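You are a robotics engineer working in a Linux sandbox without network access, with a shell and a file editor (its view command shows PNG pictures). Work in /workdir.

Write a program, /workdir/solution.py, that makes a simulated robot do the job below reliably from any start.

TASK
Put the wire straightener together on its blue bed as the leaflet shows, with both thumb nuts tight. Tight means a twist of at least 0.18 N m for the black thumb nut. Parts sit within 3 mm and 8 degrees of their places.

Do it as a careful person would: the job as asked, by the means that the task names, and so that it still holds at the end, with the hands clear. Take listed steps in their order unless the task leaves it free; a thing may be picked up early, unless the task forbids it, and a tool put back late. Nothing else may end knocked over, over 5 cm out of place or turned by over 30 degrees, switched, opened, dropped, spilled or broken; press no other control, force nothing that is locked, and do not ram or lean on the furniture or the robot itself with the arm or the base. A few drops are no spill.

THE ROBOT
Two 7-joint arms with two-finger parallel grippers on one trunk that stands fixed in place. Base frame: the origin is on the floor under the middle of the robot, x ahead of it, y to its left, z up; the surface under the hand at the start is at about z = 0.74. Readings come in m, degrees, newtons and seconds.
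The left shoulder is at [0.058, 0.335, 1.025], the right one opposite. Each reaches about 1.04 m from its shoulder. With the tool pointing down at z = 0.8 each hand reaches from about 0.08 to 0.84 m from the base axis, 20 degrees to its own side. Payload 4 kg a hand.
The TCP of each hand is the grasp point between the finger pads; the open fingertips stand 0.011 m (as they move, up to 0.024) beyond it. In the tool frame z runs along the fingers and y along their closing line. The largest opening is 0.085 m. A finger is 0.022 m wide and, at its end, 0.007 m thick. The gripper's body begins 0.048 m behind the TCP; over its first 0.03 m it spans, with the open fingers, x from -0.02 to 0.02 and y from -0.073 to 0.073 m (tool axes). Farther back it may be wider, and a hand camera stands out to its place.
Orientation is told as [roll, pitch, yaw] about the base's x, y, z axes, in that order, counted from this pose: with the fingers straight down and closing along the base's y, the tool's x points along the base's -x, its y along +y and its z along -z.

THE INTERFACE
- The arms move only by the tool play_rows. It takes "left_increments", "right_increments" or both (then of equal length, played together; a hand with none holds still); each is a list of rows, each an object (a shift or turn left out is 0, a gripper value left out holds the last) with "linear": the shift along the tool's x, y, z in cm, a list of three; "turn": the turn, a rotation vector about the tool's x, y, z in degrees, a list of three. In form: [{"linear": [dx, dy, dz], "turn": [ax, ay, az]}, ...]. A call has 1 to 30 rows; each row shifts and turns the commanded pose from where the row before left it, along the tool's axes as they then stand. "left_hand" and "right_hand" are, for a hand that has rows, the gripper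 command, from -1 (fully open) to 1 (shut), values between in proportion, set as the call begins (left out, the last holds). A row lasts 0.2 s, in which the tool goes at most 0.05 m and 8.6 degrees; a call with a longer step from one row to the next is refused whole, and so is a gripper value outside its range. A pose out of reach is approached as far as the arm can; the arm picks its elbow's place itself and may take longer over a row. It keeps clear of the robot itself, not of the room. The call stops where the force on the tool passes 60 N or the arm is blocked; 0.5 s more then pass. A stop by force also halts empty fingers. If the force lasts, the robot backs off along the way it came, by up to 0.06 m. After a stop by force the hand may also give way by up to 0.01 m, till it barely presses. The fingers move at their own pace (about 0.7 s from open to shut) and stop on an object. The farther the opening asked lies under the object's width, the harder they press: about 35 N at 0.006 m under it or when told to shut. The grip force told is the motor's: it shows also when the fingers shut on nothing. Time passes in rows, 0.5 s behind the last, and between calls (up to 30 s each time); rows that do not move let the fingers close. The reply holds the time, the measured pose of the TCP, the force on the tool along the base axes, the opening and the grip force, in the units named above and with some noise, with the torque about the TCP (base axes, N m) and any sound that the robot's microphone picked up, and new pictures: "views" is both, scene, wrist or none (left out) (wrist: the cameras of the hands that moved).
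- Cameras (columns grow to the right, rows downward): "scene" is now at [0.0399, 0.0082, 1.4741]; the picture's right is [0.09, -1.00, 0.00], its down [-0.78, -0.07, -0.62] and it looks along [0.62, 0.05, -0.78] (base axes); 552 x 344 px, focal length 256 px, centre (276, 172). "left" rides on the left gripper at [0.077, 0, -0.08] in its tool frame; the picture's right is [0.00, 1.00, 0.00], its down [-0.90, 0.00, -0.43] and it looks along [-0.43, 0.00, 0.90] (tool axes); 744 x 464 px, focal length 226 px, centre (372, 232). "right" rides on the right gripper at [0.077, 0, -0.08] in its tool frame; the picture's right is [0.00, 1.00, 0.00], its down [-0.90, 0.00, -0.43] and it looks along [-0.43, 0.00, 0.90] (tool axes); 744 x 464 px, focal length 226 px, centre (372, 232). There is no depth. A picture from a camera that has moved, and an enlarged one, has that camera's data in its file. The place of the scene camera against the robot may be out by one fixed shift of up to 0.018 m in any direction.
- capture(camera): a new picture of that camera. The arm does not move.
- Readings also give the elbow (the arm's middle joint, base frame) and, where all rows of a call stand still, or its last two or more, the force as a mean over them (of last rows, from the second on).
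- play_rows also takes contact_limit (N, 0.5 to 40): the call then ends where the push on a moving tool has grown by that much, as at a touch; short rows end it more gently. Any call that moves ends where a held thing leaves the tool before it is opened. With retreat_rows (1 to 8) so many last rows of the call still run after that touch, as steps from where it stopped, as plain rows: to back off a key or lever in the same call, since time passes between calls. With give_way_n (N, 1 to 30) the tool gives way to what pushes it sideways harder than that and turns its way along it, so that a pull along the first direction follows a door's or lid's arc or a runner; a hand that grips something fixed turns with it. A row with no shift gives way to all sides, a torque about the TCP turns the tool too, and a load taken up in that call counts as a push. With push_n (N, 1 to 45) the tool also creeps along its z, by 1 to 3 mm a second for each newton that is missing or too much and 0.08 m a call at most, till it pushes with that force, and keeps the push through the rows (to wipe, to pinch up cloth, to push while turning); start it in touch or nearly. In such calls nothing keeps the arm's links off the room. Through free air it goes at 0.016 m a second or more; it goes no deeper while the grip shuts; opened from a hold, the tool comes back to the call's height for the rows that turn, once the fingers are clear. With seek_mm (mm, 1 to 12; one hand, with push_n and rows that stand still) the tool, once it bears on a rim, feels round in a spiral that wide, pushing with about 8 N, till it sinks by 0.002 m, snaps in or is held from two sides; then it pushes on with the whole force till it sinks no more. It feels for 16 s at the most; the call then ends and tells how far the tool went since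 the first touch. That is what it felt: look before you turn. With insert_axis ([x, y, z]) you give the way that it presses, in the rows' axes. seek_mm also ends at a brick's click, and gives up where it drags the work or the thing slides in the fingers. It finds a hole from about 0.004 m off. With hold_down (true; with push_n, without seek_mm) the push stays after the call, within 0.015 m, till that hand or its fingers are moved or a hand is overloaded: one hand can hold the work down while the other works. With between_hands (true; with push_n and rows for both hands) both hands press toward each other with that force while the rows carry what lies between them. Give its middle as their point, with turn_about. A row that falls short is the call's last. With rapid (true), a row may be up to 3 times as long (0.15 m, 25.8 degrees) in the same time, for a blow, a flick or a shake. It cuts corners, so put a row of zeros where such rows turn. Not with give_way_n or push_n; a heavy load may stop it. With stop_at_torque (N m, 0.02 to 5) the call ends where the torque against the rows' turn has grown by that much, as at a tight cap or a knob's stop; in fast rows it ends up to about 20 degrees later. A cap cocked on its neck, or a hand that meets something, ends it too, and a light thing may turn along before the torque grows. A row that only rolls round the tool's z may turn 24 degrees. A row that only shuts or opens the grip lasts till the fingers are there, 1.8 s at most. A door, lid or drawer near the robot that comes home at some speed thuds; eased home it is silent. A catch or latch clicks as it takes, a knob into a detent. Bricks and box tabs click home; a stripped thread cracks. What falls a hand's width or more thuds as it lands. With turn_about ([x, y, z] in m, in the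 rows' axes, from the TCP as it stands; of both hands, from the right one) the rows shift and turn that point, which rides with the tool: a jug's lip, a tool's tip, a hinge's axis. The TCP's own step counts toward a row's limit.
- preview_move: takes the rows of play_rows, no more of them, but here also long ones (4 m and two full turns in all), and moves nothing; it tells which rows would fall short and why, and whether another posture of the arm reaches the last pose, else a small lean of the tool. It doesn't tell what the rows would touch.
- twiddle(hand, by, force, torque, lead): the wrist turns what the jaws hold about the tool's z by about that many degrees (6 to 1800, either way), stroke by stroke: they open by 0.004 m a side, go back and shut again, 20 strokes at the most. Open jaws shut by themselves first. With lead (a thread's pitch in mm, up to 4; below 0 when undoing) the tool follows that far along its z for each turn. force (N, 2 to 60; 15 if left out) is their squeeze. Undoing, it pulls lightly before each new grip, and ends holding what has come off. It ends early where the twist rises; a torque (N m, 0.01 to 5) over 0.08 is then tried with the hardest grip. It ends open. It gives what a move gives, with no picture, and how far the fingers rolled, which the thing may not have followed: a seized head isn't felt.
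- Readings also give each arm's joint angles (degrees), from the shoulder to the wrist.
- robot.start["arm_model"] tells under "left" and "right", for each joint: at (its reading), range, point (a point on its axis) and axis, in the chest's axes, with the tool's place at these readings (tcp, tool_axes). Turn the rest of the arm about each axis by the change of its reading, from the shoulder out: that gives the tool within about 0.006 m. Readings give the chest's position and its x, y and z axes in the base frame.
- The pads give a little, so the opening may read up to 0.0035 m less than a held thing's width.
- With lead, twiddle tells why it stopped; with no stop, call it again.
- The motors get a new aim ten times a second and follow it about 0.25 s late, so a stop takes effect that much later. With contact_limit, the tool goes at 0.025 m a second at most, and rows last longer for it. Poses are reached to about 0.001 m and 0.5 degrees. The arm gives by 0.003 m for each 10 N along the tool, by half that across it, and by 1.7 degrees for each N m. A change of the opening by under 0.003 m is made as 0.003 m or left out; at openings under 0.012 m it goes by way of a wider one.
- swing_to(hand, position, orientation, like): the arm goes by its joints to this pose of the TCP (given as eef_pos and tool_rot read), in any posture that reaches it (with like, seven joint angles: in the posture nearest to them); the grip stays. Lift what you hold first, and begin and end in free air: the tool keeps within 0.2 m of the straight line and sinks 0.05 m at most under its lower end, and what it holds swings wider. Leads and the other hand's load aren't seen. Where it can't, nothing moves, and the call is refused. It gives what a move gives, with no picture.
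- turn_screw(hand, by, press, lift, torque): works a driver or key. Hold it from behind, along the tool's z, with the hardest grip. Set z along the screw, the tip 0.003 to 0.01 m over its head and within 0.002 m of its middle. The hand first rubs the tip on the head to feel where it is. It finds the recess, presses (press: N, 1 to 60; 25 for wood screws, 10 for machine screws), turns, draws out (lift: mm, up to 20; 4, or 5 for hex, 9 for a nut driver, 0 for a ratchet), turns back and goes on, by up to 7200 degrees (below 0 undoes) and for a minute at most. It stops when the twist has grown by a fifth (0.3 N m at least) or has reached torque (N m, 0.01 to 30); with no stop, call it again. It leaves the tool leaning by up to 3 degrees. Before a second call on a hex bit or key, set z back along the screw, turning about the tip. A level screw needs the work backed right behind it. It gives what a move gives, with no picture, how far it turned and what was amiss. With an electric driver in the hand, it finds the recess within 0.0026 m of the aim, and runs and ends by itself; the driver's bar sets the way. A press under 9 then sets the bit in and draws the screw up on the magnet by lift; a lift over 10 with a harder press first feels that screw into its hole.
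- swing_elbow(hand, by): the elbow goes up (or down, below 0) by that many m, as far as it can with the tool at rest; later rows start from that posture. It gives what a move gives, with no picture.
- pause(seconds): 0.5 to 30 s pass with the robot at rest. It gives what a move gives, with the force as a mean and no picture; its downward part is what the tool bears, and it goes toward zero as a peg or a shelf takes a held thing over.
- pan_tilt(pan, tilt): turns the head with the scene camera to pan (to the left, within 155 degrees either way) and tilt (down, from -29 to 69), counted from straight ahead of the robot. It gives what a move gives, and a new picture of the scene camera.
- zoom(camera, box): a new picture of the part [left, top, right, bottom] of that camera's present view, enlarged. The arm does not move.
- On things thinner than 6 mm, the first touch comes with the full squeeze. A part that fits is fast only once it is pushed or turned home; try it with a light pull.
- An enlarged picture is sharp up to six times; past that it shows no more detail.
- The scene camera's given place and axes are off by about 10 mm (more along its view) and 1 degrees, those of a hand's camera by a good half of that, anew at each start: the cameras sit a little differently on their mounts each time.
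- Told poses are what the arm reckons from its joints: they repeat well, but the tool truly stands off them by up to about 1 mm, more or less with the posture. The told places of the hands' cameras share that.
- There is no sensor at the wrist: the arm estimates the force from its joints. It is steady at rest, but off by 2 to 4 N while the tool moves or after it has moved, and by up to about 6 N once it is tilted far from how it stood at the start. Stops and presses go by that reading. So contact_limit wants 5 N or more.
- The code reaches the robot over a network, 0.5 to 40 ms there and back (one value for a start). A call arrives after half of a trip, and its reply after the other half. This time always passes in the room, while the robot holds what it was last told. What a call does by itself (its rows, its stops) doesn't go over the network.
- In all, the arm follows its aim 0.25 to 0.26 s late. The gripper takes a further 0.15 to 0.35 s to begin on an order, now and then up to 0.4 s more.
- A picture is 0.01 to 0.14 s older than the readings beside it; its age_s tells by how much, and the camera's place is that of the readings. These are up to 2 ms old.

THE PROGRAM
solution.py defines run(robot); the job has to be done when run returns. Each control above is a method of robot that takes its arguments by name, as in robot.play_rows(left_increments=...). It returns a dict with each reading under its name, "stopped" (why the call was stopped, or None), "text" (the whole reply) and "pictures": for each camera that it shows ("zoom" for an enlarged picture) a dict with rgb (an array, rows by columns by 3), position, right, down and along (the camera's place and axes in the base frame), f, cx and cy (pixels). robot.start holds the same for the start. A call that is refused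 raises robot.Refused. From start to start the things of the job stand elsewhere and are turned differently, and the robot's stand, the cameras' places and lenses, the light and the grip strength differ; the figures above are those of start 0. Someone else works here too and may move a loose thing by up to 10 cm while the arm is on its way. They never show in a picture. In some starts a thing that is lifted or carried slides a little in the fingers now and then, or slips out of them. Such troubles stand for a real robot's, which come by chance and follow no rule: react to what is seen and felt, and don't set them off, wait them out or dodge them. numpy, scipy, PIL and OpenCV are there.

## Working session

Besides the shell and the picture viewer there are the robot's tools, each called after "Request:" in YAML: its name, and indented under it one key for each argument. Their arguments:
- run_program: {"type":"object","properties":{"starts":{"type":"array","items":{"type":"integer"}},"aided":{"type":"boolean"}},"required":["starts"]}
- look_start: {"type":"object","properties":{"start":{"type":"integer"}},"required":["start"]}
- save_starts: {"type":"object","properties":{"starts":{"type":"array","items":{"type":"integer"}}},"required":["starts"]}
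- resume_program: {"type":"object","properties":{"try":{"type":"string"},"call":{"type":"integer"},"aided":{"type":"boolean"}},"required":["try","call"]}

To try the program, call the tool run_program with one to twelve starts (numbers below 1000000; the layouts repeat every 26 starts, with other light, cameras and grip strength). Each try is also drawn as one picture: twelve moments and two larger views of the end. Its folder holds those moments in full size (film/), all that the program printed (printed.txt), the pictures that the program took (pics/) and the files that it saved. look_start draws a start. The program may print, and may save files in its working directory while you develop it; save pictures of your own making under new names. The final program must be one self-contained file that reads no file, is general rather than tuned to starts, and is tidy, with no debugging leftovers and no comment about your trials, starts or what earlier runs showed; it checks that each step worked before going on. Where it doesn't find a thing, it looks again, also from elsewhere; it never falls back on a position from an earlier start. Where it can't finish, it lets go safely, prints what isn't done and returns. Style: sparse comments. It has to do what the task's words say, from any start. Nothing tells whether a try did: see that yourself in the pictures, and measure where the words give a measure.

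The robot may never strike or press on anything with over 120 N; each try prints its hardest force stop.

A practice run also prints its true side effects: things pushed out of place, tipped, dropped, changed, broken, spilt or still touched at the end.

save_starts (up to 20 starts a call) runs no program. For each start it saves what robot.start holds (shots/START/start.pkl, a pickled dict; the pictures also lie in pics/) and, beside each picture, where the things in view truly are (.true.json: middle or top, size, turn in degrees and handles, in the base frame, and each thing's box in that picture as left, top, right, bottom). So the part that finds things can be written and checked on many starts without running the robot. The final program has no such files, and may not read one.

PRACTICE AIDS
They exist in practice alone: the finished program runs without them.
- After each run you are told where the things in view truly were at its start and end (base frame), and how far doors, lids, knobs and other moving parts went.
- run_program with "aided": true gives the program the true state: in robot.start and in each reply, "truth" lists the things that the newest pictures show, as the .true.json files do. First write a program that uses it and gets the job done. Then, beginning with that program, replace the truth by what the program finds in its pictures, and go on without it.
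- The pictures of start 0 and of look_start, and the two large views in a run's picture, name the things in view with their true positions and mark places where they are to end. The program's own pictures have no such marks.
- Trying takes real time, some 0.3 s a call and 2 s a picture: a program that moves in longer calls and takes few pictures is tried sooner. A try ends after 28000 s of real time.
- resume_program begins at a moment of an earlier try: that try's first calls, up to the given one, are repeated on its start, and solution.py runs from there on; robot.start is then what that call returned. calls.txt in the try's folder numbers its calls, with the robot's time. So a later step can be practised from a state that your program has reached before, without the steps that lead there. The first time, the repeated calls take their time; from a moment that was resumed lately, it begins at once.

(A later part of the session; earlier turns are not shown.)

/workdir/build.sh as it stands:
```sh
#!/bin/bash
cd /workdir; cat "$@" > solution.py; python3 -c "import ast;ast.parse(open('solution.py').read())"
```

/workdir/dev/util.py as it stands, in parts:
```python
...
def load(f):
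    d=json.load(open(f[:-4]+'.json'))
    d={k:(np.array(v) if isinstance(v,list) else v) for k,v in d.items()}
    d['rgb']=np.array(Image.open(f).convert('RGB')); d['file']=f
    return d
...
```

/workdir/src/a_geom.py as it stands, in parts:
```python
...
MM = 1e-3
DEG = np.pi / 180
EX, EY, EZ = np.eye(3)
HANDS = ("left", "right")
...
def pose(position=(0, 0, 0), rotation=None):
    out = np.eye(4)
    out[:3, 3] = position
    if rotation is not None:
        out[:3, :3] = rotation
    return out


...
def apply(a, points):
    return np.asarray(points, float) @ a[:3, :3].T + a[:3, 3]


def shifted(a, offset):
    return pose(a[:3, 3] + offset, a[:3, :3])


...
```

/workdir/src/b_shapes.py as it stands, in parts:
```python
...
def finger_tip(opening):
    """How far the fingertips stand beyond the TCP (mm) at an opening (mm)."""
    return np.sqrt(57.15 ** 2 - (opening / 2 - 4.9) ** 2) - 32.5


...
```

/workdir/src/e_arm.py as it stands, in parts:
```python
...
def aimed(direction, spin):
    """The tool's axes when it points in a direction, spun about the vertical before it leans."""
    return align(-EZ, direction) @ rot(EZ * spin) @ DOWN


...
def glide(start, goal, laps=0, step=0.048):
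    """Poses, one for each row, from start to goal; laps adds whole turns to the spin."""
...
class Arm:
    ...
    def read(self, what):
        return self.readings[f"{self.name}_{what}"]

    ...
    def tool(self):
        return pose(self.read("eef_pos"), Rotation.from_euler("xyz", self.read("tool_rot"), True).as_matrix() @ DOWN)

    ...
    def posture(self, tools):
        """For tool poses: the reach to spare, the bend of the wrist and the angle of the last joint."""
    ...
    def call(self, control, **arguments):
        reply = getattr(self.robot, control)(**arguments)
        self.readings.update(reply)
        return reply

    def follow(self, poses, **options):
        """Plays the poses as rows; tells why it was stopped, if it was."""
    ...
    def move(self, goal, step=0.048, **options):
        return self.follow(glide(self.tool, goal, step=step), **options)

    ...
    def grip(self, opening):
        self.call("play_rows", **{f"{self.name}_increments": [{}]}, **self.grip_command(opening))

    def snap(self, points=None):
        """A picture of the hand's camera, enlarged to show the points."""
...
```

View /workdir/runs/007_start1/film.png

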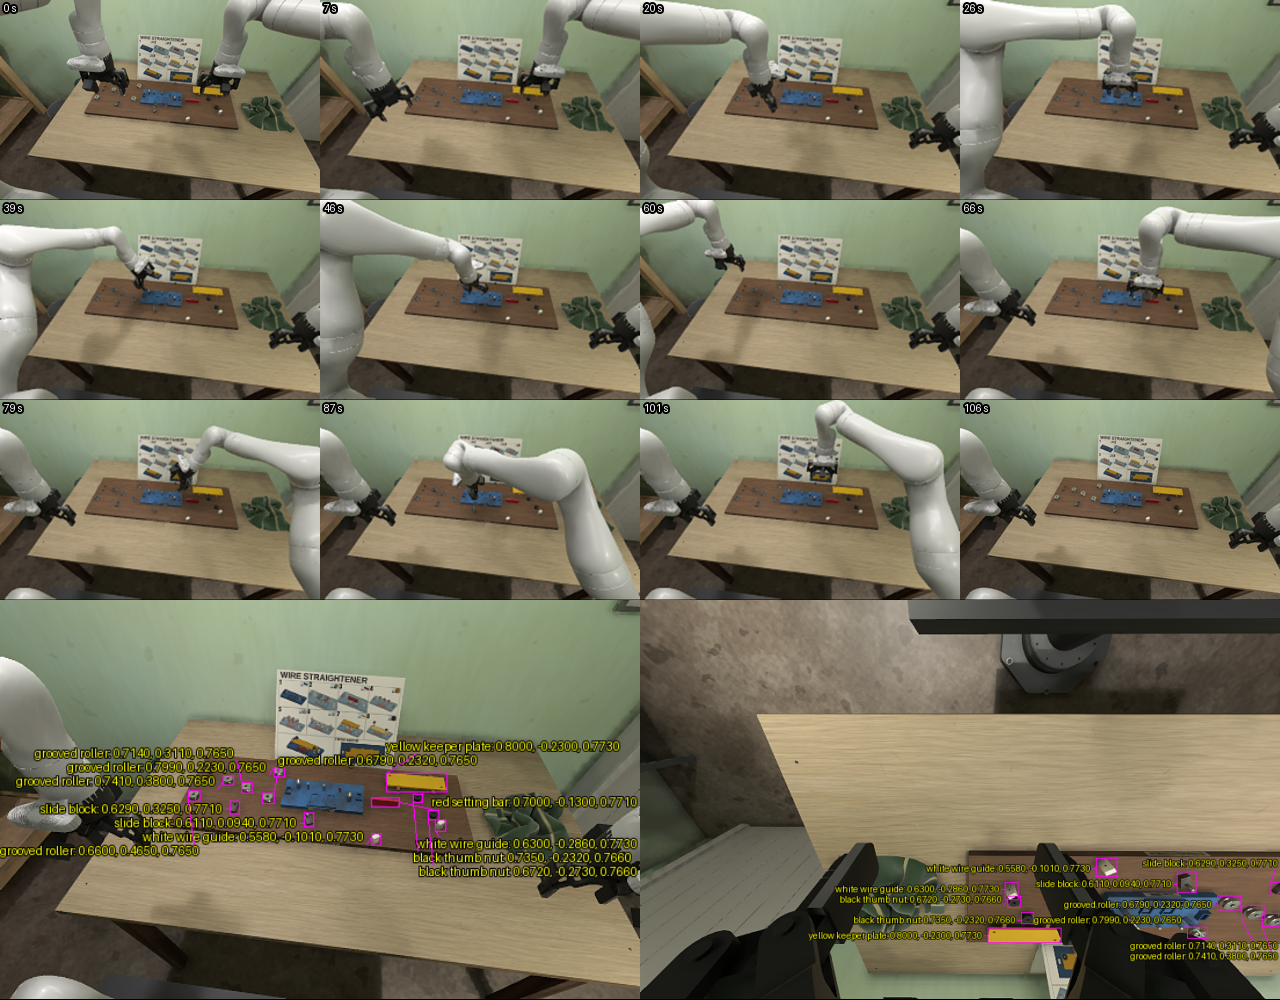

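```bash
cd /workdir && cat dev/mont.py dev/util.py && ls runs/007_start1 runs/007_start1/pics shots/1 shots/1/pics && cat shots/1/pics/*scene.true.json | head -c 3000; cat runs/007_start1/printed.txt; cat runs/007_start1/calls.txt | head -50
```

```text
import sys
from PIL import Image, ImageDraw
def mont(files,out,cols=2,scale=1.0,rot=0):
    ims=[Image.open(f).convert('RGB') for f in files]
    w=int(max(i.width for i in ims)*scale);h=int(max(i.height for i in ims)*scale)
    W=Image.new('RGB',(w*cols,h*((len(ims)+cols-1)//cols)))
    for k,(im,f) in enumerate(zip(ims,files)):
        if rot: im=im.rotate(rot)
        im=im.resize((int(im.width*scale),int(im.height*scale)),Image.LANCZOS)
        ImageDraw.Draw(im).text((3,3),f.split('/')[-1],fill=(255,255,0))
        W.paste(im,(w*(k%cols),h*(k//cols)))
    W.save(out)
if __name__=='__main__':
    mont(sys.argv[5:],sys.argv[1],int(sys.argv[2]),float(sys.argv[3]),int(sys.argv[4]))
import json,glob,numpy as np,cv2
from PIL import Image
def load(f):
    d=json.load(open(f[:-4]+'.json'))
    d={k:(np.array(v) if isinstance(v,list) else v) for k,v in d.items()}
    d['rgb']=np.array(Image.open(f).convert('RGB')); d['file']=f
    return d
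def rot(d):
    M=np.stack([d['right'],d['down'],d['along']],1); u,s,v=np.linalg.svd(M); return u@v
runs/007_start1:
calls.txt
film
film.png
log.pk
pics
printed.txt
solution.py

runs/007_start1/pics:
000_left.json
000_left.png
000_right.json
000_right.png
000_scene.json
000_scene.png
012_left.json
012_left.png
016_zoom.json
016_zoom.png
020_zoom.json
020_zoom.png
023_zoom.json
023_zoom.png
027_zoom.json
027_zoom.png
031_zoom.json
031_zoom.png
034_zoom.json
034_zoom.png
038_left.json
038_left.png
039_zoom.json
039_zoom.png
040_zoom.json
040_zoom.png
043_left.json
043_left.png
044_zoom.json
044_zoom.png
045_zoom.json
045_zoom.png
052_right.json
052_right.png
055_zoom.json
055_zoom.png
059_zoom.json
059_zoom.png
063_zoom.json
063_zoom.png
066_zoom.json
066_zoom.png
070_zoom.json
070_zoom.png
074_zoom.json
074_zoom.png
078_right.json
078_right.png
079_zoom.json
079_zoom.png
080_zoom.json
080_zoom.png
083_right.json
083_right.png
084_zoom.json
084_zoom.png
085_zoom.json
085_zoom.png

shots/1:
pics
start.pkl

shots/1/pics:
000_left.json
000_left.png
000_left.true.json
000_right.json
000_right.png
000_right.true.json
000_scene.json
000_scene.png
000_scene.true.json
{"time_s": 0.0, "things": [{"name": "slide block", "centre": [0.611, 0.094, 0.771], "size": [0.02, 0.036, 0.026], "yaw": -63.0, "tilt": 0, "foot_top_z": [0.758, 0.784], "box": [261, 183, 270, 195]}, {"name": "white wire guide", "centre": [0.558, -0.101, 0.773], "size": [0.012, 0.02, 0.03], "yaw": -145.0, "tilt": 0, "foot_top_z": [0.758, 0.788], "box": [320, 201, 328, 211]}, {"name": "slide block", "centre": [0.629, 0.325, 0.771], "size": [0.02, 0.036, 0.026], "yaw": -90.0, "tilt": 0, "foot_top_z": [0.758, 0.784], "box": [198, 173, 206, 184]}, {"name": "white wire guide", "centre": [0.63, -0.286, 0.773], "size": [0.012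, 0.02, 0.03], "yaw": 39.0, "tilt": 0, "foot_top_z": [0.758, 0.788], "box": [375, 189, 384, 199]}, {"name": "brass spacer", "centre": [0.858, -0.019, 0.763], "size": [0.016, 0.016, 0.01], "yaw": 91.0, "tilt": 0, "foot_top_z": [0.758, 0.768]}, {"name": "brass spacer", "centre": [0.732, 0.452, 0.763], "size": [0.016, 0.016, 0.01], "yaw": 44.0, "tilt": 0, "foot_top_z": [0.758, 0.768]}, {"name": "brass spacer", "centre": [0.772, 0.453, 0.763], "size": [0.016, 0.016, 0.01], "yaw": 9.0, "tilt": 0, "foot_top_z": [0.758, 0.768]}, {"name": "grooved roller", "centre": [0.799, 0.223, 0.765], "size": [0.032, 0.032, 0.014], "yaw": -9.0, "tilt": 0, "foot_top_z": [0.758, 0.772], "box": [236, 144, 244, 152]}, {"name": "grooved roller", "centre": [0.679, 0.232, 0.765], "size": [0.032, 0.032, 0.014], "yaw": 15.0, "tilt": 0, "foot_top_z": [0.758, 0.772], "box": [226, 166, 236, 175]}, {"name": "grooved roller", "centre": [0.714, 0.311, 0.765], "size": [0.032, 0.032, 0.014], "yaw": -72.0, "tilt": 0, "foot_top_z": [0.758, 0.772]}, {"name": "grooved roller", "centre": [0.741, 0.38, 0.765], "size": [0.032, 0.032, 0.014], "yaw": 122.0, "tilt": 0, "foot_top_z": [0.758, 0.772], "box": [192, 151, 201, 159]}, {"name": "grooved roller", "centre": [0.66, 0.465, 0.765], "size": [0.032, 0.032, 0.014], "yaw": 175.0, "tilt": 0, "foot_top_z": [0.758, 0.772], "box": [162, 164, 172, 173]}, {"name": "red setting bar", "centre": [0.7, -0.13, 0.771], "size": [0.08, 0.007, 0.026], "yaw": -90.0, "tilt": 0, "foot_top_z": [0.758, 0.784], "box": [320, 170, 344, 178]}, {"name": "yellow keeper plate", "centre": [0.8, -0.23, 0.773], "size": [0.188, 0.056, 0.006], "yaw": -90.0, "tilt": 0, "foot_top_z": [0.77, 0.776], "box": [333, 149, 385, 165]}, {"name": "black thumb nut", "centre": [0.735, -0.232, 0.766], "size": [0.026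, 0.026, 0.016], "yaw": -65.0, "tilt": 0, "foot_top_z": [0.758, 0.774], "box": [356, 167, 364, 174]}, {"name": "black thumb nut", "centre": [0.672, -0.273, 0.766], "size": [0.026, 0.026, 0.016], "yaw": 129.0, "tilt": 0, "foot_top_z": [0.758, 0.774], "box": [369, 181, 378, 189]}]}left True None pred [337.] [72.] [161.] J [-10.5, -0.8, 4.5, 116.6, -0.1, 64.0, -165.2] err [-0.1  0.1 -0.8]
right True None pred [337.] [72.] [161.] J [-93.6, 15.1, -91.9, 114.9, 16.4, 66.3, 175.0] err [-0.1  0.2 -0.5]
left True None pred [150.] [78.] [123.] J [5.2, 40.1, -54.2, 73.8, 36.5, 78.6, 121.9] err [-0.2 -0.8 -1.2]
bed 0.7183077047788459 [0.70071726 0.05515443 0.76783987] [ 0.09544333 -0.16714378  0.38295618]
left True None pred [21.] [103.] [149.] J [14.5, 65.7, -46.2, 27.1, 39.5, 104.3, 146.1] err [ 0.1 -0.2  0.1]
    0.75 [0.7012 0.0554 0.7684] [-0.23  0.49  0.14]
left True None pred [221.] [41.] [113.] J [-4.8, 42.8, -46.9, 91.4, 56.1, 38.3, 113.7] err [ 0.2  1.5 -0.5]
    0.76 [0.7047 0.0544 0.7694] [-0.25  0.45 -0.15]
left True None pred [129.] [53.] [103.] J [-17.2, 56.7, -53.6, 68.4, 22.4, 54.6, 96.0] err [-0.3 -1.4  0.6]
    0.74 [0.7083 0.0535 0.772 ] [-0.71  0.01 -0.07]
left True None pred [135.] [73.] [19.] J [31.4, 45.8, -15.1, 70.6, 42.8, 60.9, 28.6] err [-0.1  0.3  0.5]
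    0.77 [0.7113 0.0589 0.7713] [-0.56 -0.23 -0.21]
left True None pred [211.] [44.] [-44.] J [14.3, 35.4, -13.8, 89.9, 15.8, 31.0, -15.6] err [ 0.2  0.3 -0.3]
    0.79 [0.7104 0.0627 0.7702] [-0.06 -0.56  0.27]
left True None pred [49.] [83.] [45.] J [14.2, 56.8, -28.1, 41.0, 24.1, 81.1, 47.7] err [ 0.5 -0.5  0.6]
    0.76 [0.71   0.0584 0.7693] [-0.48 -0.41  0.08]
CAL left [ 3.91  2.2  -4.62] [-0.54  0.2   0.14] bed [0.7044 0.06   0.7747] [-0.03 -0.05  0.05] [np.float64(0.66), np.float64(0.69), np.float64(0.73), np.float64(0.74), np.float64(0.75), np.float64(0.76)] 61.022945165634155
left True None pred [87.] [79.] [146.] J [-2.0, 49.5, -47.6, 56.1, 39.4, 79.4, 143.3] err [-0.5  0.1 -0.6]
left True None pred [103.] [76.] [170.] J [-30.7, 48.2, -51.6, 60.9, 37.7, 76.9, 167.0] err [-0.2  0.   1.2]
left True None pred [337.] [72.] [161.] J [-89.9, 22.7, -96.7, 114.6, 24.3, 70.0, 163.8] err [0.3 0.  0.4]
right True None pred [150.] [78.] [123.] J [5.2, 39.3, -53.1, 74.1, 35.6, 78.0, 122.7] err [ 0.2 -1.7  0.2]
bed 0.7589057225298744 [0.69683448 0.06097437 0.78029368] [0.93116884 0.54224439 0.85595445]
right True None pred [29.] [102.] [139.] J [21.1, 62.8, -46.0, 32.2, 37.6, 102.8, 136.0] err [-0.9  0.6 -0.4]
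    0.83 [0.6993 0.0606 0.7846] [0.4  1.03 0.06]
right True None pred [171.] [45.] [113.] J [7.4, 46.9, -45.2, 78.8, 49.8, 43.7, 115.2] err [0.6 0.9 1. ]
    0.81 [0.6946 0.0575 0.7809] [0.26 0.86 0.68]
right True None pred [81.] [61.] [96.] J [-1.4, 59.7, -48.8, 53.7, 19.4, 62.1, 90.4] err [-0.  -0.3 -0. ]
    0.77 [0.7001 0.0617 0.7863] [ 1.15 -0.07  0.27]
right True None pred [86.] [77.] [20.] J [40.1, 51.7, -14.9, 56.5, 41.4, 66.4, 26.6] err [ 0.6  0.2 -0.6]
    0.81 [0.7005 0.0699 0.7826] [ 0.82 -0.39  0.79]
right True None pred [158.] [49.] [-44.] J [23.8, 40.6, -14.0, 77.0, 14.9, 39.0, -22.3] err [-0.9  0.4  0.1]
    0.82 [0.7081 0.062  0.7877] [-0.09 -1.14  0.  ]
right True None pred [27.] [89.] [40.] J [25.1, 59.9, -26.1, 31.3, 23.1, 86.2, 42.0] err [ 0.5 -0.1 -0.1]
    0.78 [0.7053 0.0684 0.7863] [ 0.86 -0.59  0.25]
CAL right [ 3.15 -1.64 11.77] [-1.01 -0.48 -0.02] bed [0.7057 0.0608 0.7752] [-0.01 -0.02  0.05] [np.float64(0.82), np.float64(0.81), np.float64(0.77), np.float64(0.79), np.float64(0.75), np.float64(0.73)] 121.60979795455933
right True None pred [44.] [86.] [141.] J [15.6, 55.3, -40.6, 39.1, 37.8, 86.4, 139.8] err [-0.3  0.   0. ]
right True None pred [108.] [76.] [157.] J [-17.1, 45.8, -45.8, 62.4, 34.8, 75.2, 156.6] err [-0.5 -0.6  0.7]
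right True None pred [337.] [72.] [161.] J [-93.3, 14.9, -91.5, 114.8, 16.2, 66.2, 175.3] err [ 0.5  0.6 -0.5]
real 135.27561926841736
1 0.2 s preview_move
2 6.7 s play_rows
3 10.6 s play_rows
4 10.6 s preview_move
5 13.1 s play_rows
6 13.2 s preview_move
7 19.7 s play_rows
8 23.6 s play_rows
9 23.6 s capture
10 26.4 s preview_move
11 27.9 s play_rows
12 27.9 s zoom
13 30.1 s preview_move
14 31.9 s play_rows
15 31.9 s zoom
16 34.1 s preview_move
17 36.4 s play_rows
18 36.4 s zoom
19 38.7 s preview_move
20 40.9 s play_rows
21 40.9 s zoom
22 43.4 s preview_move
23 46.0 s play_rows
24 46.0 s zoom
25 48.2 s preview_move
26 50.5 s play_rows
27 50.5 s zoom
28 54.7 s preview_move
29 57.8 s play_rows
30 57.8 s capture
31 57.9 s zoom
32 57.9 s zoom
33 58.0 s preview_move
34 59.7 s play_rows
35 59.7 s capture
36 59.7 s zoom
37 59.7 s zoom
38 59.8 s preview_move
39 62.7 s play_rows
40 62.8 s preview_move
41 66.0 s play_rows
42 66.0 s capture
43 68.3 s preview_move
44 69.7 s play_rows
45 69.7 s zoom
46 71.8 s preview_move
47 74.3 s play_rows
48 74.3 s zoom
49 76.7 s preview_move
50 79.0 s play_rows
```

```bash
cd /workdir && python3 - <<'E'
import json,glob
for s in range(13):
    seen={}
    for f in glob.glob(f'shots/{s}/pics/*.true.json'):
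        for t in json.load(open(f))['things']:
            seen[(t['name'],tuple(t['centre']))]=t
    pl=[t for t in seen.values() if 'plate' in t['name']]
    print(s,len(seen),'plate',[p['centre'] for p in pl],'odd',[(t['name'][-6:],t['centre'],t['tilt']) for t in seen.values() if t['tilt']>3 or t['foot_top_z'][0]<0.75])
E
python3 - <<'E'
import json,glob
for s in (7,12):
    seen={}
    for f in glob.glob(f'/workdir/shots/{s}/pics/*.true.json'):
        for t in json.load(open(f))['things']:
            seen[(t['name'],tuple(t['centre']))]=t
    for t in sorted(seen.values(),key=lambda t:t['name']): print(s,t['name'],t['centre'],t['yaw'],t['size'])
E
```

```text
0 16 plate [[0.7, -0.28, 0.773]] odd [('mb nut', [0.809, -0.334, 0.748], 180)]
1 16 plate [[0.8, -0.23, 0.773]] odd []
2 16 plate [[0.7, -0.23, 0.773]] odd [(' guide', [0.417, -0.17, 0.746], 90)]
3 16 plate [[0.75, -0.23, 0.773]] odd [('roller', [0.827, 0.336, 0.755], 90)]
4 16 plate [[0.7, -0.28, 0.773]] odd [(' guide', [0.437, -0.065, 0.755], 0)]
5 16 plate [[0.7, -0.18, 0.773]] odd [(' guide', [0.424, -0.112, 0.75], 90), ('roller', [0.778, 0.506, 0.756], 90)]
6 16 plate [[0.7, -0.33, 0.773]] odd [(' guide', [0.406, -0.097, 0.746], 90), ('mb nut', [0.776, -0.3, 0.752], 53)]
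7 16 plate [[0.75, -0.33, 0.773]] odd []
8 0 plate [] odd []
9 16 plate [[0.75, -0.23, 0.773]] odd [('mb nut', [0.658, -0.392, 0.751], 38)]
10 16 plate [[0.8, -0.23, 0.773]] odd [(' guide', [0.52, 0.019, 0.746], 90), ('mb nut', [0.696, -0.426, 0.748], 180)]
11 16 plate [[0.75, -0.18, 0.773]] odd [(' block', [0.483, 0.062, 0.764], 50), ('roller', [0.826, 0.474, 0.757], 48)]
12 16 plate [[0.75, -0.28, 0.773]] odd []
7 black thumb nut [0.678, -0.375, 0.766] 37.0 [0.026, 0.026, 0.016]
7 black thumb nut [0.662, -0.449, 0.766] 44.0 [0.026, 0.026, 0.016]
7 brass spacer [0.779, 0.056, 0.763] -161.0 [0.016, 0.016, 0.01]
7 brass spacer [0.62, 0.345, 0.763] -26.0 [0.016, 0.016, 0.01]
7 brass spacer [0.814, 0.34, 0.763] 40.0 [0.016, 0.016, 0.01]
7 grooved roller [0.763, -0.12, 0.765] -51.0 [0.032, 0.032, 0.014]
7 grooved roller [0.668, 0.369, 0.765] -66.0 [0.032, 0.032, 0.014]
7 grooved roller [0.668, 0.305, 0.765] -84.0 [0.032, 0.032, 0.014]
7 grooved roller [0.803, 0.293, 0.765] 129.0 [0.032, 0.032, 0.014]
7 grooved roller [0.766, 0.368, 0.765] 134.0 [0.032, 0.032, 0.014]
7 red setting bar [0.735, -0.21, 0.771] -5.0 [0.08, 0.007, 0.026]
7 slide block [0.593, 0.141, 0.771] -31.0 [0.02, 0.036, 0.026]
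7 slide block [0.579, 0.225, 0.771] -90.0 [0.02, 0.036, 0.026]
7 white wire guide [0.567, -0.057, 0.773] 165.0 [0.012, 0.02, 0.03]
7 white wire guide [0.521, -0.243, 0.773] 74.0 [0.012, 0.02, 0.03]
7 yellow keeper plate [0.75, -0.33, 0.773] -90.0 [0.188, 0.056, 0.006]
12 black thumb nut [0.634, -0.418, 0.766] 16.0 [0.026, 0.026, 0.016]
12 black thumb nut [0.683, -0.3, 0.766] 147.0 [0.026, 0.026, 0.016]
12 brass spacer [0.684, 0.164, 0.763] -145.0 [0.016, 0.016, 0.01]
12 brass spacer [0.667, 0.428, 0.763] -85.0 [0.016, 0.016, 0.01]
12 brass spacer [0.724, 0.353, 0.763] -9.0 [0.016, 0.016, 0.01]
12 grooved roller [0.756, 0.171, 0.765] -95.0 [0.032, 0.032, 0.014]
12 grooved roller [0.612, 0.173, 0.765] -5.0 [0.032, 0.032, 0.014]
12 grooved roller [0.788, 0.375, 0.765] 136.0 [0.032, 0.032, 0.014]
12 grooved roller [0.775, 0.235, 0.765] -90.0 [0.032, 0.032, 0.014]
12 grooved roller [0.641, 0.273, 0.765] 37.0 [0.032, 0.032, 0.014]
12 red setting bar [0.65, -0.18, 0.771] -90.0 [0.08, 0.007, 0.026]
12 slide block [0.6, 0.403, 0.771] 120.0 [0.02, 0.036, 0.026]
12 slide block [0.568, 0.243, 0.771] -136.0 [0.02, 0.036, 0.026]
12 white wire guide [0.547, -0.029, 0.773] -118.0 [0.012, 0.02, 0.03]
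12 white wire guide [0.499, -0.024, 0.773] 151.0 [0.012, 0.02, 0.03]
12 yellow keeper plate [0.75, -0.28, 0.773] -90.0 [0.188, 0.056, 0.006]
```

```bash
cd /workdir && cat > dev/t_mech.py <<'E'


def run(robot):
    import time
    readings=dict(robot.start); L,R=[Arm(robot,h,readings) for h in HANDS]
    B=np.array([0.655,0.01,0.7755])
    def go(arm,goal):
        best=min((glide(arm.tool,goal,k) for k in(-1,0,1)),key=lambda p:np.abs((lambda r:r-r[0]+arm.roll)(np.unwrap(arm.posture(np.array([arm.tool]+p))[2]))).max())
        s=arm.follow(best)
        if s: print('  stop',s)
    def rep(arm,tag,goal=None):
        print(tag,'t',readings['time'],'pos',np.round(arm.tool[:3,3]*1000,1),'' if goal is None else np.round((arm.tool-goal)[:3,3]*1000,1),'w',round(arm.opening,1),'F',arm.read('contact_force'),'g',arm.read('grasp_force'),readings.get('stopped'))
    def T(p,yaw): return pose(p,aimed(-EZ,yaw*DEG))
    def settle(arm,goal):
        for _ in range(3):
            if np.linalg.norm((arm.tool-goal)[:3,3])<0.4*MM: break
            arm.move(goal)
    def job(arm,name,src,yaw0,width,tipz,dst,yaw1,drop,entry,op=16,rel=5):
        # src: x,y,underside z ; tipz: fingertip height over underside
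        tz=(tipz+finger_tip(width))*MM
        g=T(np.array(src)+EZ*tz,yaw0)
        go(arm,shifted(g,EZ*0.09)); arm.grip(width+op); arm.move(shifted(g,EZ*0.004)); arm.move(g); rep(arm,name+' at',g)
        arm.grip(0); rep(arm,' shut',g); arm.move(shifted(g,EZ*0.09))
        d=T(B+np.array(dst)*MM+EZ*tz,yaw1)
        go(arm,shifted(d,EZ*0.08)); h=shifted(d,EZ*(entry+4)*MM); arm.move(h); settle(arm,h); rep(arm,' over',h)
        arm.snap(apply(arm.tool,[[0.03,0.03,0.02],[-0.03,-0.03,0.02]]))
        s=arm.move(shifted(d,-EZ*drop*MM),step=0.004,contact_limit=8); rep(arm,' down',d)
        if name=='nut':
            for k in range(3):
                r=arm.call('twiddle',hand=arm.name,by=1800,lead=1.0,torque=0.25); print(r['text'].split('\n')[0][:600]); print({k:v for k,v in r.items() if not k.startswith(('left','right','text','chest','head'))}); rep(arm,' tw',d)
                arm.snap(apply(arm.tool,[[0.03,0.03,0.02],[-0.03,-0.03,0.02]]))
                if k==0: print(r['text'])
        else:
            arm.grip(width+rel); rep(arm,' open',d)
        arm.move(shifted(arm.tool,EZ*0.08))
    go(R,T((0.42,-0.36,1.0),-45))
    # fingertip touch
    for w in (0,32):
        L.grip(w); go(L,T((0.54,0.12,0.80),20)); L.move(T((0.54,0.12,0.77),20),step=0.002,contact_limit=5); rep(L,'touch'); print('  tip',L.tool[2,3]*1000-758,finger_tip(L.opening)); L.move(T((0.54,0.12,0.86),20))
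    job(R,'bar',(0.65,-0.18,0.758),-90,7,12,(-45.3,0,0),-90,1,6)
    go(R,T((0.42,-0.36,1.0),-45))
    job(L,'spacer',(0.684,0.164,0.758),30,16,1.5,(17,50,0),90,1,26)
    job(L,'roller',(0.612,0.173,0.758),30,32,2,(17,50,10),90,1,16)
    go(L,T((0.42,0.36,1.0),45))
    job(R,'guide',(0.547,-0.029,0.758),-118,20,14,(0,-110,0),-90,1,9)
    job(R,'plate',(0.75,-0.28,0.770),-90,56,-3,(0,0,26.5),-90,1,16)
    job(R,'nut',(0.683,-0.3,0.758),-60,26,4,(-17,-81,32.5),-90,0,10)
    go(R,T((0.42,-0.36,1.0),-45))
E
./build.sh src/a_geom.py src/b_shapes.py src/c_vision.py src/e_arm.py dev/t_mech.py
```

```text
(no output)
```

Request:
run_program:
  starts: [12]
  aided: true

```text
start 12: the program ran to its end; ended at 135 s after 104 calls; force stops 0; side effects: none; picture: runs/008_start12/film.png
truly, at the start (base frame, m): slide block middle [0.6, 0.403, 0.771], turned 120.0 degrees; white wire guide middle [0.547, -0.029, 0.773], turned -118.0 degrees; slide block middle [0.568, 0.243, 0.771], turned -136.0 degrees; white wire guide middle [0.499, -0.024, 0.773], turned 151.0 degrees; brass spacer middle [0.684, 0.164, 0.763], turned -145.0 degrees; brass spacer middle [0.667, 0.428, 0.763], turned -85.0 degrees; brass spacer middle [0.724, 0.353, 0.763], turned -9.0 degrees; grooved roller middle [0.756, 0.171, 0.765], turned -95.0 degrees; grooved roller middle [0.612, 0.173, 0.765], turned -5.0 degrees; grooved roller middle [0.788, 0.375, 0.765], turned 136.0 degrees; grooved roller middle [0.775, 0.235, 0.765], turned -90.0 degrees; grooved roller middle [0.641, 0.273, 0.765], turned 37.0 degrees; red setting bar middle [0.65, -0.18, 0.771], turned -90.0 degrees; yellow keeper plate middle [0.75, -0.28, 0.773], turned -90.0 degrees; black thumb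 nut middle [0.634, -0.418, 0.766], turned 16.0 degrees; black thumb nut middle [0.683, -0.3, 0.766], turned 147.0 degrees
truly, at the end (base frame, m): slide block middle [0.6, 0.403, 0.771], turned 120.0 degrees; white wire guide middle [0.434, -0.025, 0.746], turned -127.0 degrees; slide block middle [0.568, 0.243, 0.771], turned -136.0 degrees; white wire guide middle [0.499, -0.024, 0.773], turned 151.0 degrees; brass spacer middle [0.672, 0.06, 0.78], turned -63.0 degrees; brass spacer middle [0.667, 0.428, 0.763], turned -85.0 degrees; brass spacer middle [0.724, 0.353, 0.763], turned -9.0 degrees; grooved roller middle [0.756, 0.171, 0.765], turned -95.0 degrees; grooved roller middle [0.672, 0.06, 0.792], turned 51.0 degrees; grooved roller middle [0.788, 0.375, 0.765], turned 136.0 degrees; grooved roller middle [0.775, 0.235, 0.765], turned -90.0 degrees; grooved roller middle [0.641, 0.273, 0.765], turned 37.0 degrees; red setting bar middle [0.61, 0.01, 0.788], turned -90.0 degrees; yellow keeper plate middle [0.655, 0.01, 0.804], turned -90.0 degrees; black thumb nut middle [0.634, -0.418, 0.766], turned 16.0 degrees; black thumb nut middle [0.652, -0.141, 0.766], turned 100.0 degrees
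 'strokes': 0, 'truth': [{'name': 'slide block', 'centre': [0.6, 0.403, 0.771], 'size': [0.02, 0.036, 0.026], 'yaw': 120.0, 'tilt': 0, 'foot_top_z': [0.758, 0.784]}, {'name': 'white wire guide', 'centre': [0.434, -0.025, 0.746], 'size': [0.012, 0.02, 0.03], 'yaw': -127.0, 'tilt': 90, 'foot_top_z': [0.74, 0.752]}, {'name': 'slide block', 'centre': [0.568, 0.243, 0.771], 'size': [0.02, 0.036, 0.026], 'yaw': -136.0, 'tilt': 0, 'foot_top_z': [0.758, 0.784]}, {'name': 'white wire guide', 'centre': [0.499, -0.024, 0.773], 'size': [0.012, 0.02, 0.03], 'yaw': 151.0, 'tilt': 0, 'foot_top_z': [0.758, 0.788]}, {'name': 'brass spacer', 'centre': [0.672, 0.06, 0.78], 'size': [0.016, 0.016, 0.01], 'yaw': -63.0, 'tilt': 0, 'foot_top_z': [0.775, 0.785]}, {'name': 'brass spacer', 'centre': [0.667, 0.428, 0.763], 'size': [0.016, 0.016, 0.01], 'yaw': -85.0, 'tilt': 0, 'foot_top_z': [0.758, 0.768]}, {'name': 'brass spacer', 'centre': [0.724, 0.353, 0.763], 'size': [0.016, 0.016, 0.01], 'yaw': -9.0, 'tilt': 0, 'foot_top_z': [0.758, 0.768]}, {'name': 'grooved roller', 'centre': [0.756, 0.171, 0.765], 'size': [0.032, 0.032, 0.014], 'yaw': -95.0, 'tilt': 0, 'foot_top_z': [0.758, 0.772]}, {'name': 'grooved roller', 'centre': [0.672, 0.06, 0.792], 'size': [0.032, 0.032, 0.014], 'yaw': 51.0, 'tilt': 0, 'foot_top_z': [0.785, 0.799]}, {'name': 'grooved roller', 'centre': [0.788, 0.375, 0.765], 'size': [0.032, 0.032, 0.014], 'yaw': 136.0, 'tilt': 0, 'foot_top_z': [0.758, 0.772]}, {'name': 'grooved roller', 'centre': [0.775, 0.235, 0.765], 'size': [0.032, 0.032, 0.014], 'yaw': -90.0, 'tilt': 0, 'foot_top_z': [0.758, 0.772]}, {'name': 'grooved roller', 'centre': [0.641, 0.273, 0.765], 'size': [0.032, 0.032, 0.014], 'yaw': 37.0, 'tilt': 0, 'foot_top_z': [0.758, 0.772]}, {'name': 'red setting bar', 'centre':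 [0.61, 0.01, 0.788], 'size': [0.08, 0.007, 0.026], 'yaw': -90.0, 'tilt': 0, 'foot_top_z': [0.775, 0.801]}, {'name': 'yellow keeper plate', 'centre': [0.655, 0.01, 0.804], 'size': [0.188, 0.056, 0.006], 'yaw': -90.0, 'tilt': 0, 'foot_top_z': [0.801, 0.807]}, {'name': 'black thumb nut', 'centre': [0.634, -0.418, 0.766], 'size': [0.026, 0.026, 0.016], 'yaw': 16.0, 'tilt': 0, 'foot_top_z': [0.758, 0.774]}, {'name': 'black thumb nut', 'centre': [0.652, -0.141, 0.766], 'size': [0.026, 0.026, 0.016], 'yaw': 100.0, 'tilt': 0, 'foot_top_z': [0.758, 0.774]}], 'pictures': {}}
 tw t 131.5 pos [637.6 -71.6 841.7] [-0.4 -0.6  5.6] w 0.0 F [2.6, -0.9, -1.5] g 22.0 the jaws are shut, and hold nothing
```

```bash
cd /workdir && cut -c1-420 runs/008_start12/printed.txt
```

```text
touch t 10.1 pos [540.6 120.6 781.8]  w 0.0 F [0.0, 0.1, 1.0] g 16.8 stopped in row 13 (left hand): the force on the tool changed by as much as was asked; the commanded pose now lies on the row's line, as far along as the tool got
  tip 23.800000000000068 24.439551280283197
touch t 18.1 pos [539.3 120.6 781.4]  w 31.9 F [0.3, -0.2, 1.1] g 0.0 stopped in row 13 (left hand): the force on the tool changed by as much as was asked; the commanded pose now lies on the row's line, as far along as the tool got
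  tip 23.399999999999977 23.571561419314868
bar at t 26.2 pos [ 649.4 -180.6  794.9] [-0.6 -0.6  0.3] w 22.3 F [0.4, 1.2, -0.7] g 0.1 None
 shut t 27.5 pos [ 649.5 -180.6  795.1] [-0.5 -0.6  0.5] w 6.7 F [0.6, 1.2, -0.5] g 26.6 None
 over t 33.4 pos [610.4   9.6 822.8] [ 0.7 -0.4  0.7] w 6.7 F [0.1, 0.2, -2.1] g 26.7 None
 down t 34.6 pos [609.4   9.9 812.2] [-0.3 -0.1  0.1] w 6.7 F [0.0, 0.6, 1.3] g 26.8 None
 open t 36.1 pos [609.3   9.9 811.1] [-0.4 -0.1 -1. ] w 12.5 F [0.2, 0.4, -0.6] g 0.0 None
spacer at t 43.6 pos [684.2 164.8 783.1] [ 0.2  0.8 -1. ] w 31.9 F [0.2, 0.3, -0.3] g 0.1 None
 shut t 45.0 pos [683.5 164.9 783. ] [-0.5  0.9 -1.1] w 16.1 F [0.0, 0.1, 0.2] g 27.1 None
 over t 50.7 pos [672.2  60.  831.7] [ 0.2 -0.   0.1] w 15.6 F [0.2, 0.0, -0.4] g 27.5 None
 down t 53.7 pos [672.5  59.6 801.5] [ 0.5 -0.4 -0.1] w 15.6 F [0.8, 0.2, -0.2] g 26.7 None
 open t 54.8 pos [672.5  59.6 801.5] [ 0.5 -0.4 -0.1] w 20.4 F [1.1, 0.2, 0.2] g 0.0 None
roller at t 61.1 pos [611.9 173.9 783.3] [-0.1  0.9 -0.3] w 47.5 F [0.6, -0.2, 0.3] g 0.1 None
 shut t 62.9 pos [611.9 173.7 783.6] [-0.1  0.7  0. ] w 31.7 F [0.6, -0.2, 0.6] g 26.6 None
 over t 69.3 pos [671.9  60.1 832.1] [-0.1  0.1  1. ] w 31.7 F [0.0, 0.1, 0.4] g 26.4 None
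 down t 71.1 pos [671.9  59.7 810.9] [-0.1 -0.3 -0.2] w 31.7 F [-0.2, 0.6, 2.4] g 26.6 None
 open t 72.2 pos [672.   59.6 809.2] [ 0.  -0.4 -1.9] w 36.7 F [0.2, 0.3, 0.7] g 0.0 None
guide at t 82.7 pos [547.  -28.8 796.8] [0.  0.2 0.4] w 36.5 F [2.0, -0.1, -2.3] g 0.1 None
 shut t 84.1 pos [546.9 -29.2 796.5] [-0.1 -0.2  0.1] w 19.9 F [1.7, -0.2, -2.4] g 27.0 None
  stop stopped in row 4 (right hand): the held thing left the tool; the commanded pose is now the measured one
 over t 89.8 pos [654.3 -99.5 826.2] [-0.7  0.5 -0.7] w 0.0 F [0.0, 0.5, -1.1] g 19.4 None
 down t 91.2 pos [654.9 -99.7 812.9] [-0.1  0.3 -1. ] w 0.0 F [-0.3, -1.5, 0.0] g 18.8 None
 open t 92.6 pos [655.7 -99.9 813.4] [ 0.7  0.1 -0.5] w 24.7 F [-0.8, -1.5, -1.2] g 0.1 None
plate at t 98.4 pos [ 749.9 -279.4  786.5] [-0.1  0.6 -0.3] w 71.5 F [0.4, 0.0, -0.1] g 0.1 None
 shut t 100.2 pos [ 750.2 -279.4  786.6] [ 0.2  0.6 -0.2] w 55.9 F [0.7, -0.3, -0.7] g 27.1 None
 over t 106.5 pos [655.   10.3 838.8] [0.  0.3 0. ] w 55.9 F [0.0, -0.9, -3.5] g 26.5 None
 down t 108.2 pos [655.5  10.7 818.2] [ 0.5  0.7 -0.6] w 55.9 F [1.0, -0.4, -2.3] g 27.5 None
 open t 109.4 pos [655.5  10.7 818.3] [ 0.5  0.7 -0.5] w 61.2 F [1.1, -0.4, -0.6] g 0.0 None
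nut at t 115.3 pos [ 683.1 -300.3  785.4] [ 0.1 -0.3 -0.7] w 42.5 F [-1.5, 0.3, -2.6] g 0.1 None
 shut t 116.7 pos [ 683.1 -300.3  785.3] [ 0.1 -0.3 -0.8] w 25.9 F [-1.4, 0.3, -2.6] g 26.4 None
  stop stopped in row 5 (right hand): the held thing left the tool; the commanded pose is now the measured one
 over t 123.9 pos [638.7 -71.1 849.4] [ 0.7 -0.1 -0.7] w 0.0 F [0.7, -0.3, -1.9] g 21.6 None
 down t 125.3 pos [638.5 -70.8 841.5] [0.5 0.2 5.4] w 0.0 F [1.5, -2.1, 5.1] g 16.7 None
time: 127.3
{'stopped': 'the jaws are shut, and hold nothing', 'time': 127.3, 'fingers rolled': 0.0, 'strokes': 0, 'truth': [{'name': 'slide block', 'centre': [0.6, 0.403, 0.771], 'size': [0.02, 0.036, 0.026], 'yaw': 120.0, 'tilt': 0, 'foot_top_z': [0.758, 0.784]}, {'name': 'white wire guide', 'centre': [0.434, -0.025, 0.746], 'size': [0.012, 0.02, 0.03], 'yaw': -127.0, 'tilt': 90, 'foot_top_z': [0.74, 0.752]}, {'name': 'slide b
 tw t 127.3 pos [637.6 -71.6 841.6] [-0.4 -0.6  5.5] w 0.0 F [2.8, -0.9, -0.7] g 21.4 the jaws are shut, and hold nothing
time: 127.3
left_eef_pos: [0.4215, 0.3599, 1.0]
left_tool_rot: [0.0, -0.1, 45.0]
left_contact_force: [0.9, 0.4, -0.2]
left_mean force: [0.88, 0.37, -0.15]
left_wrist_torque: [0.09, 0.14, -0.02]
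left_gripper_width: 0.0367
left_grasp_force: 0.0
left_joint angles: [-50.1, 19.2, -59.1, 102.5, 17.8, 68.2, 120.7]
left_elbow: [0.1389, 0.438, 1.424]
right_eef_pos: [0.6376, -0.0716, 0.8416]
right_tool_rot: [0.0, -0.2, -90.0]
right_contact_force: [2.8, -0.9, -0.7]
right_mean force: [2.72, -0.89, 0.86]
right_wrist_torque: [0.17, 0.36, -0.2]
right_gripper_width: 0.0
right_grasp_force: 21.4
right_joint angles: [23.4, 54.5, -1.6, 57.7, 1.7, 67.9, 65.0]
right_elbow: [0.376, -0.1988, 1.2699]
chest position: [-0.0001, 0.0, 1.0249]
chest axes: [[1.0, 0.0, 0.0], [0.0, 1.0, 0.0], [0.0, 0.0, 1.0]]
head pan, tilt: [-1.0, 50.0]
fingers rolled: 0.0
strokes: 0
stopped: the jaws are shut, and hold nothing
time: 129.4
{'stopped': 'the jaws are shut, and hold nothing', 'time': 129.4, 'fingers rolled': 0.0, 'strokes': 0, 'truth': [{'name': 'slide block', 'centre': [0.6, 0.403, 0.771], 'size': [0.02, 0.036, 0.026], 'yaw': 120.0, 'tilt': 0, 'foot_top_z': [0.758, 0.784]}, {'name': 'white wire guide', 'centre': [0.434, -0.025, 0.746], 'size': [0.012, 0.02, 0.03], 'yaw': -127.0, 'tilt': 90, 'foot_top_z': [0.74, 0.752]}, {'name': 'slide b
 tw t 129.4 pos [637.6 -71.6 841.6] [-0.4 -0.6  5.5] w 0.0 F [2.5, -0.9, -1.5] g 21.8 the jaws are shut, and hold nothing
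time: 131.5
{'stopped': 'the jaws are shut, and hold nothing', 'time': 131.5, 'fingers rolled': 0.0, 'strokes': 0, 'truth': [{'name': 'slide block', 'centre': [0.6, 0.403, 0.771], 'size': [0.02, 0.036, 0.026], 'yaw': 120.0, 'tilt': 0, 'foot_top_z': [0.758, 0.784]}, {'name': 'white wire guide', 'centre': [0.434, -0.025, 0.746], 'size': [0.012, 0.02, 0.03], 'yaw': -127.0, 'tilt': 90, 'foot_top_z': [0.74, 0.752]}, {'name': 'slide b
 tw t 131.5 pos [637.6 -71.6 841.7] [-0.4 -0.6  5.6] w 0.0 F [2.6, -0.9, -1.5] g 22.0 the jaws are shut, and hold nothing
```

View /workdir/runs/008_start12/film.png

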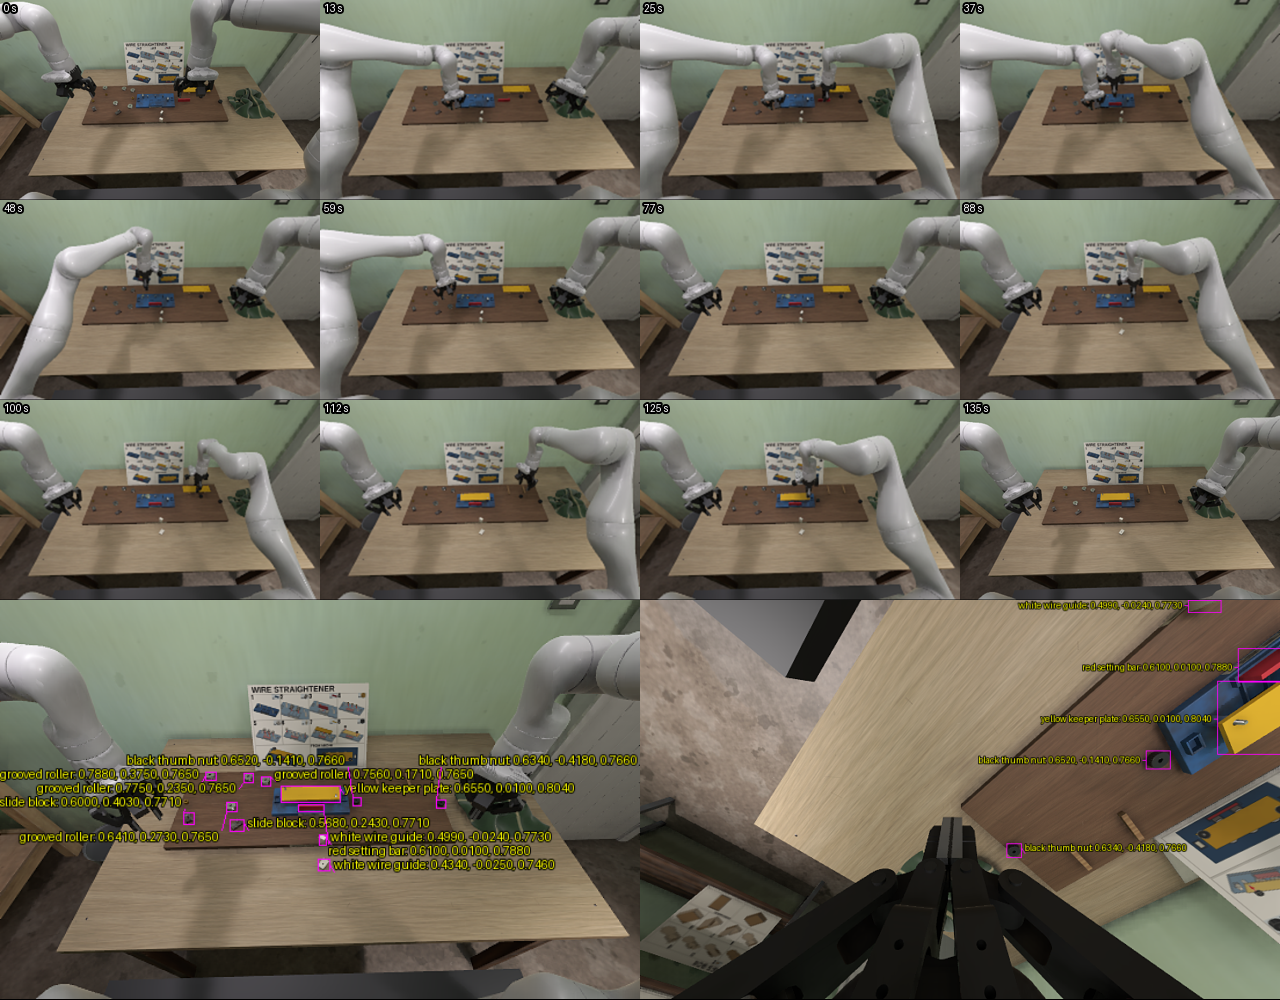

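```bash
cd /workdir && sed -i "s/print(r\['text'\].split('\\\\n')\[0\]\[:600\]); //; s/'text','chest','head'/'text','chest','head','truth','pictures'/; /if k==0: print(r\['text'\])/d" dev/t_mech.py && sed -i "s/,readings.get('stopped'))/,(readings.get('stopped') or '')[:70])/" dev/t_mech.py && grep -n twiddle dev/t_mech.py && ./build.sh src/a_geom.py src/b_shapes.py src/c_vision.py src/e_arm.py dev/t_mech.py
```

```text
30:                r=arm.call('twiddle',hand=arm.name,by=1800,lead=1.0,torque=0.25); print({k:v for k,v in r.items() if not k.startswith(('left','right','text','chest','head','truth','pictures'))}); rep(arm,' tw',d)
```

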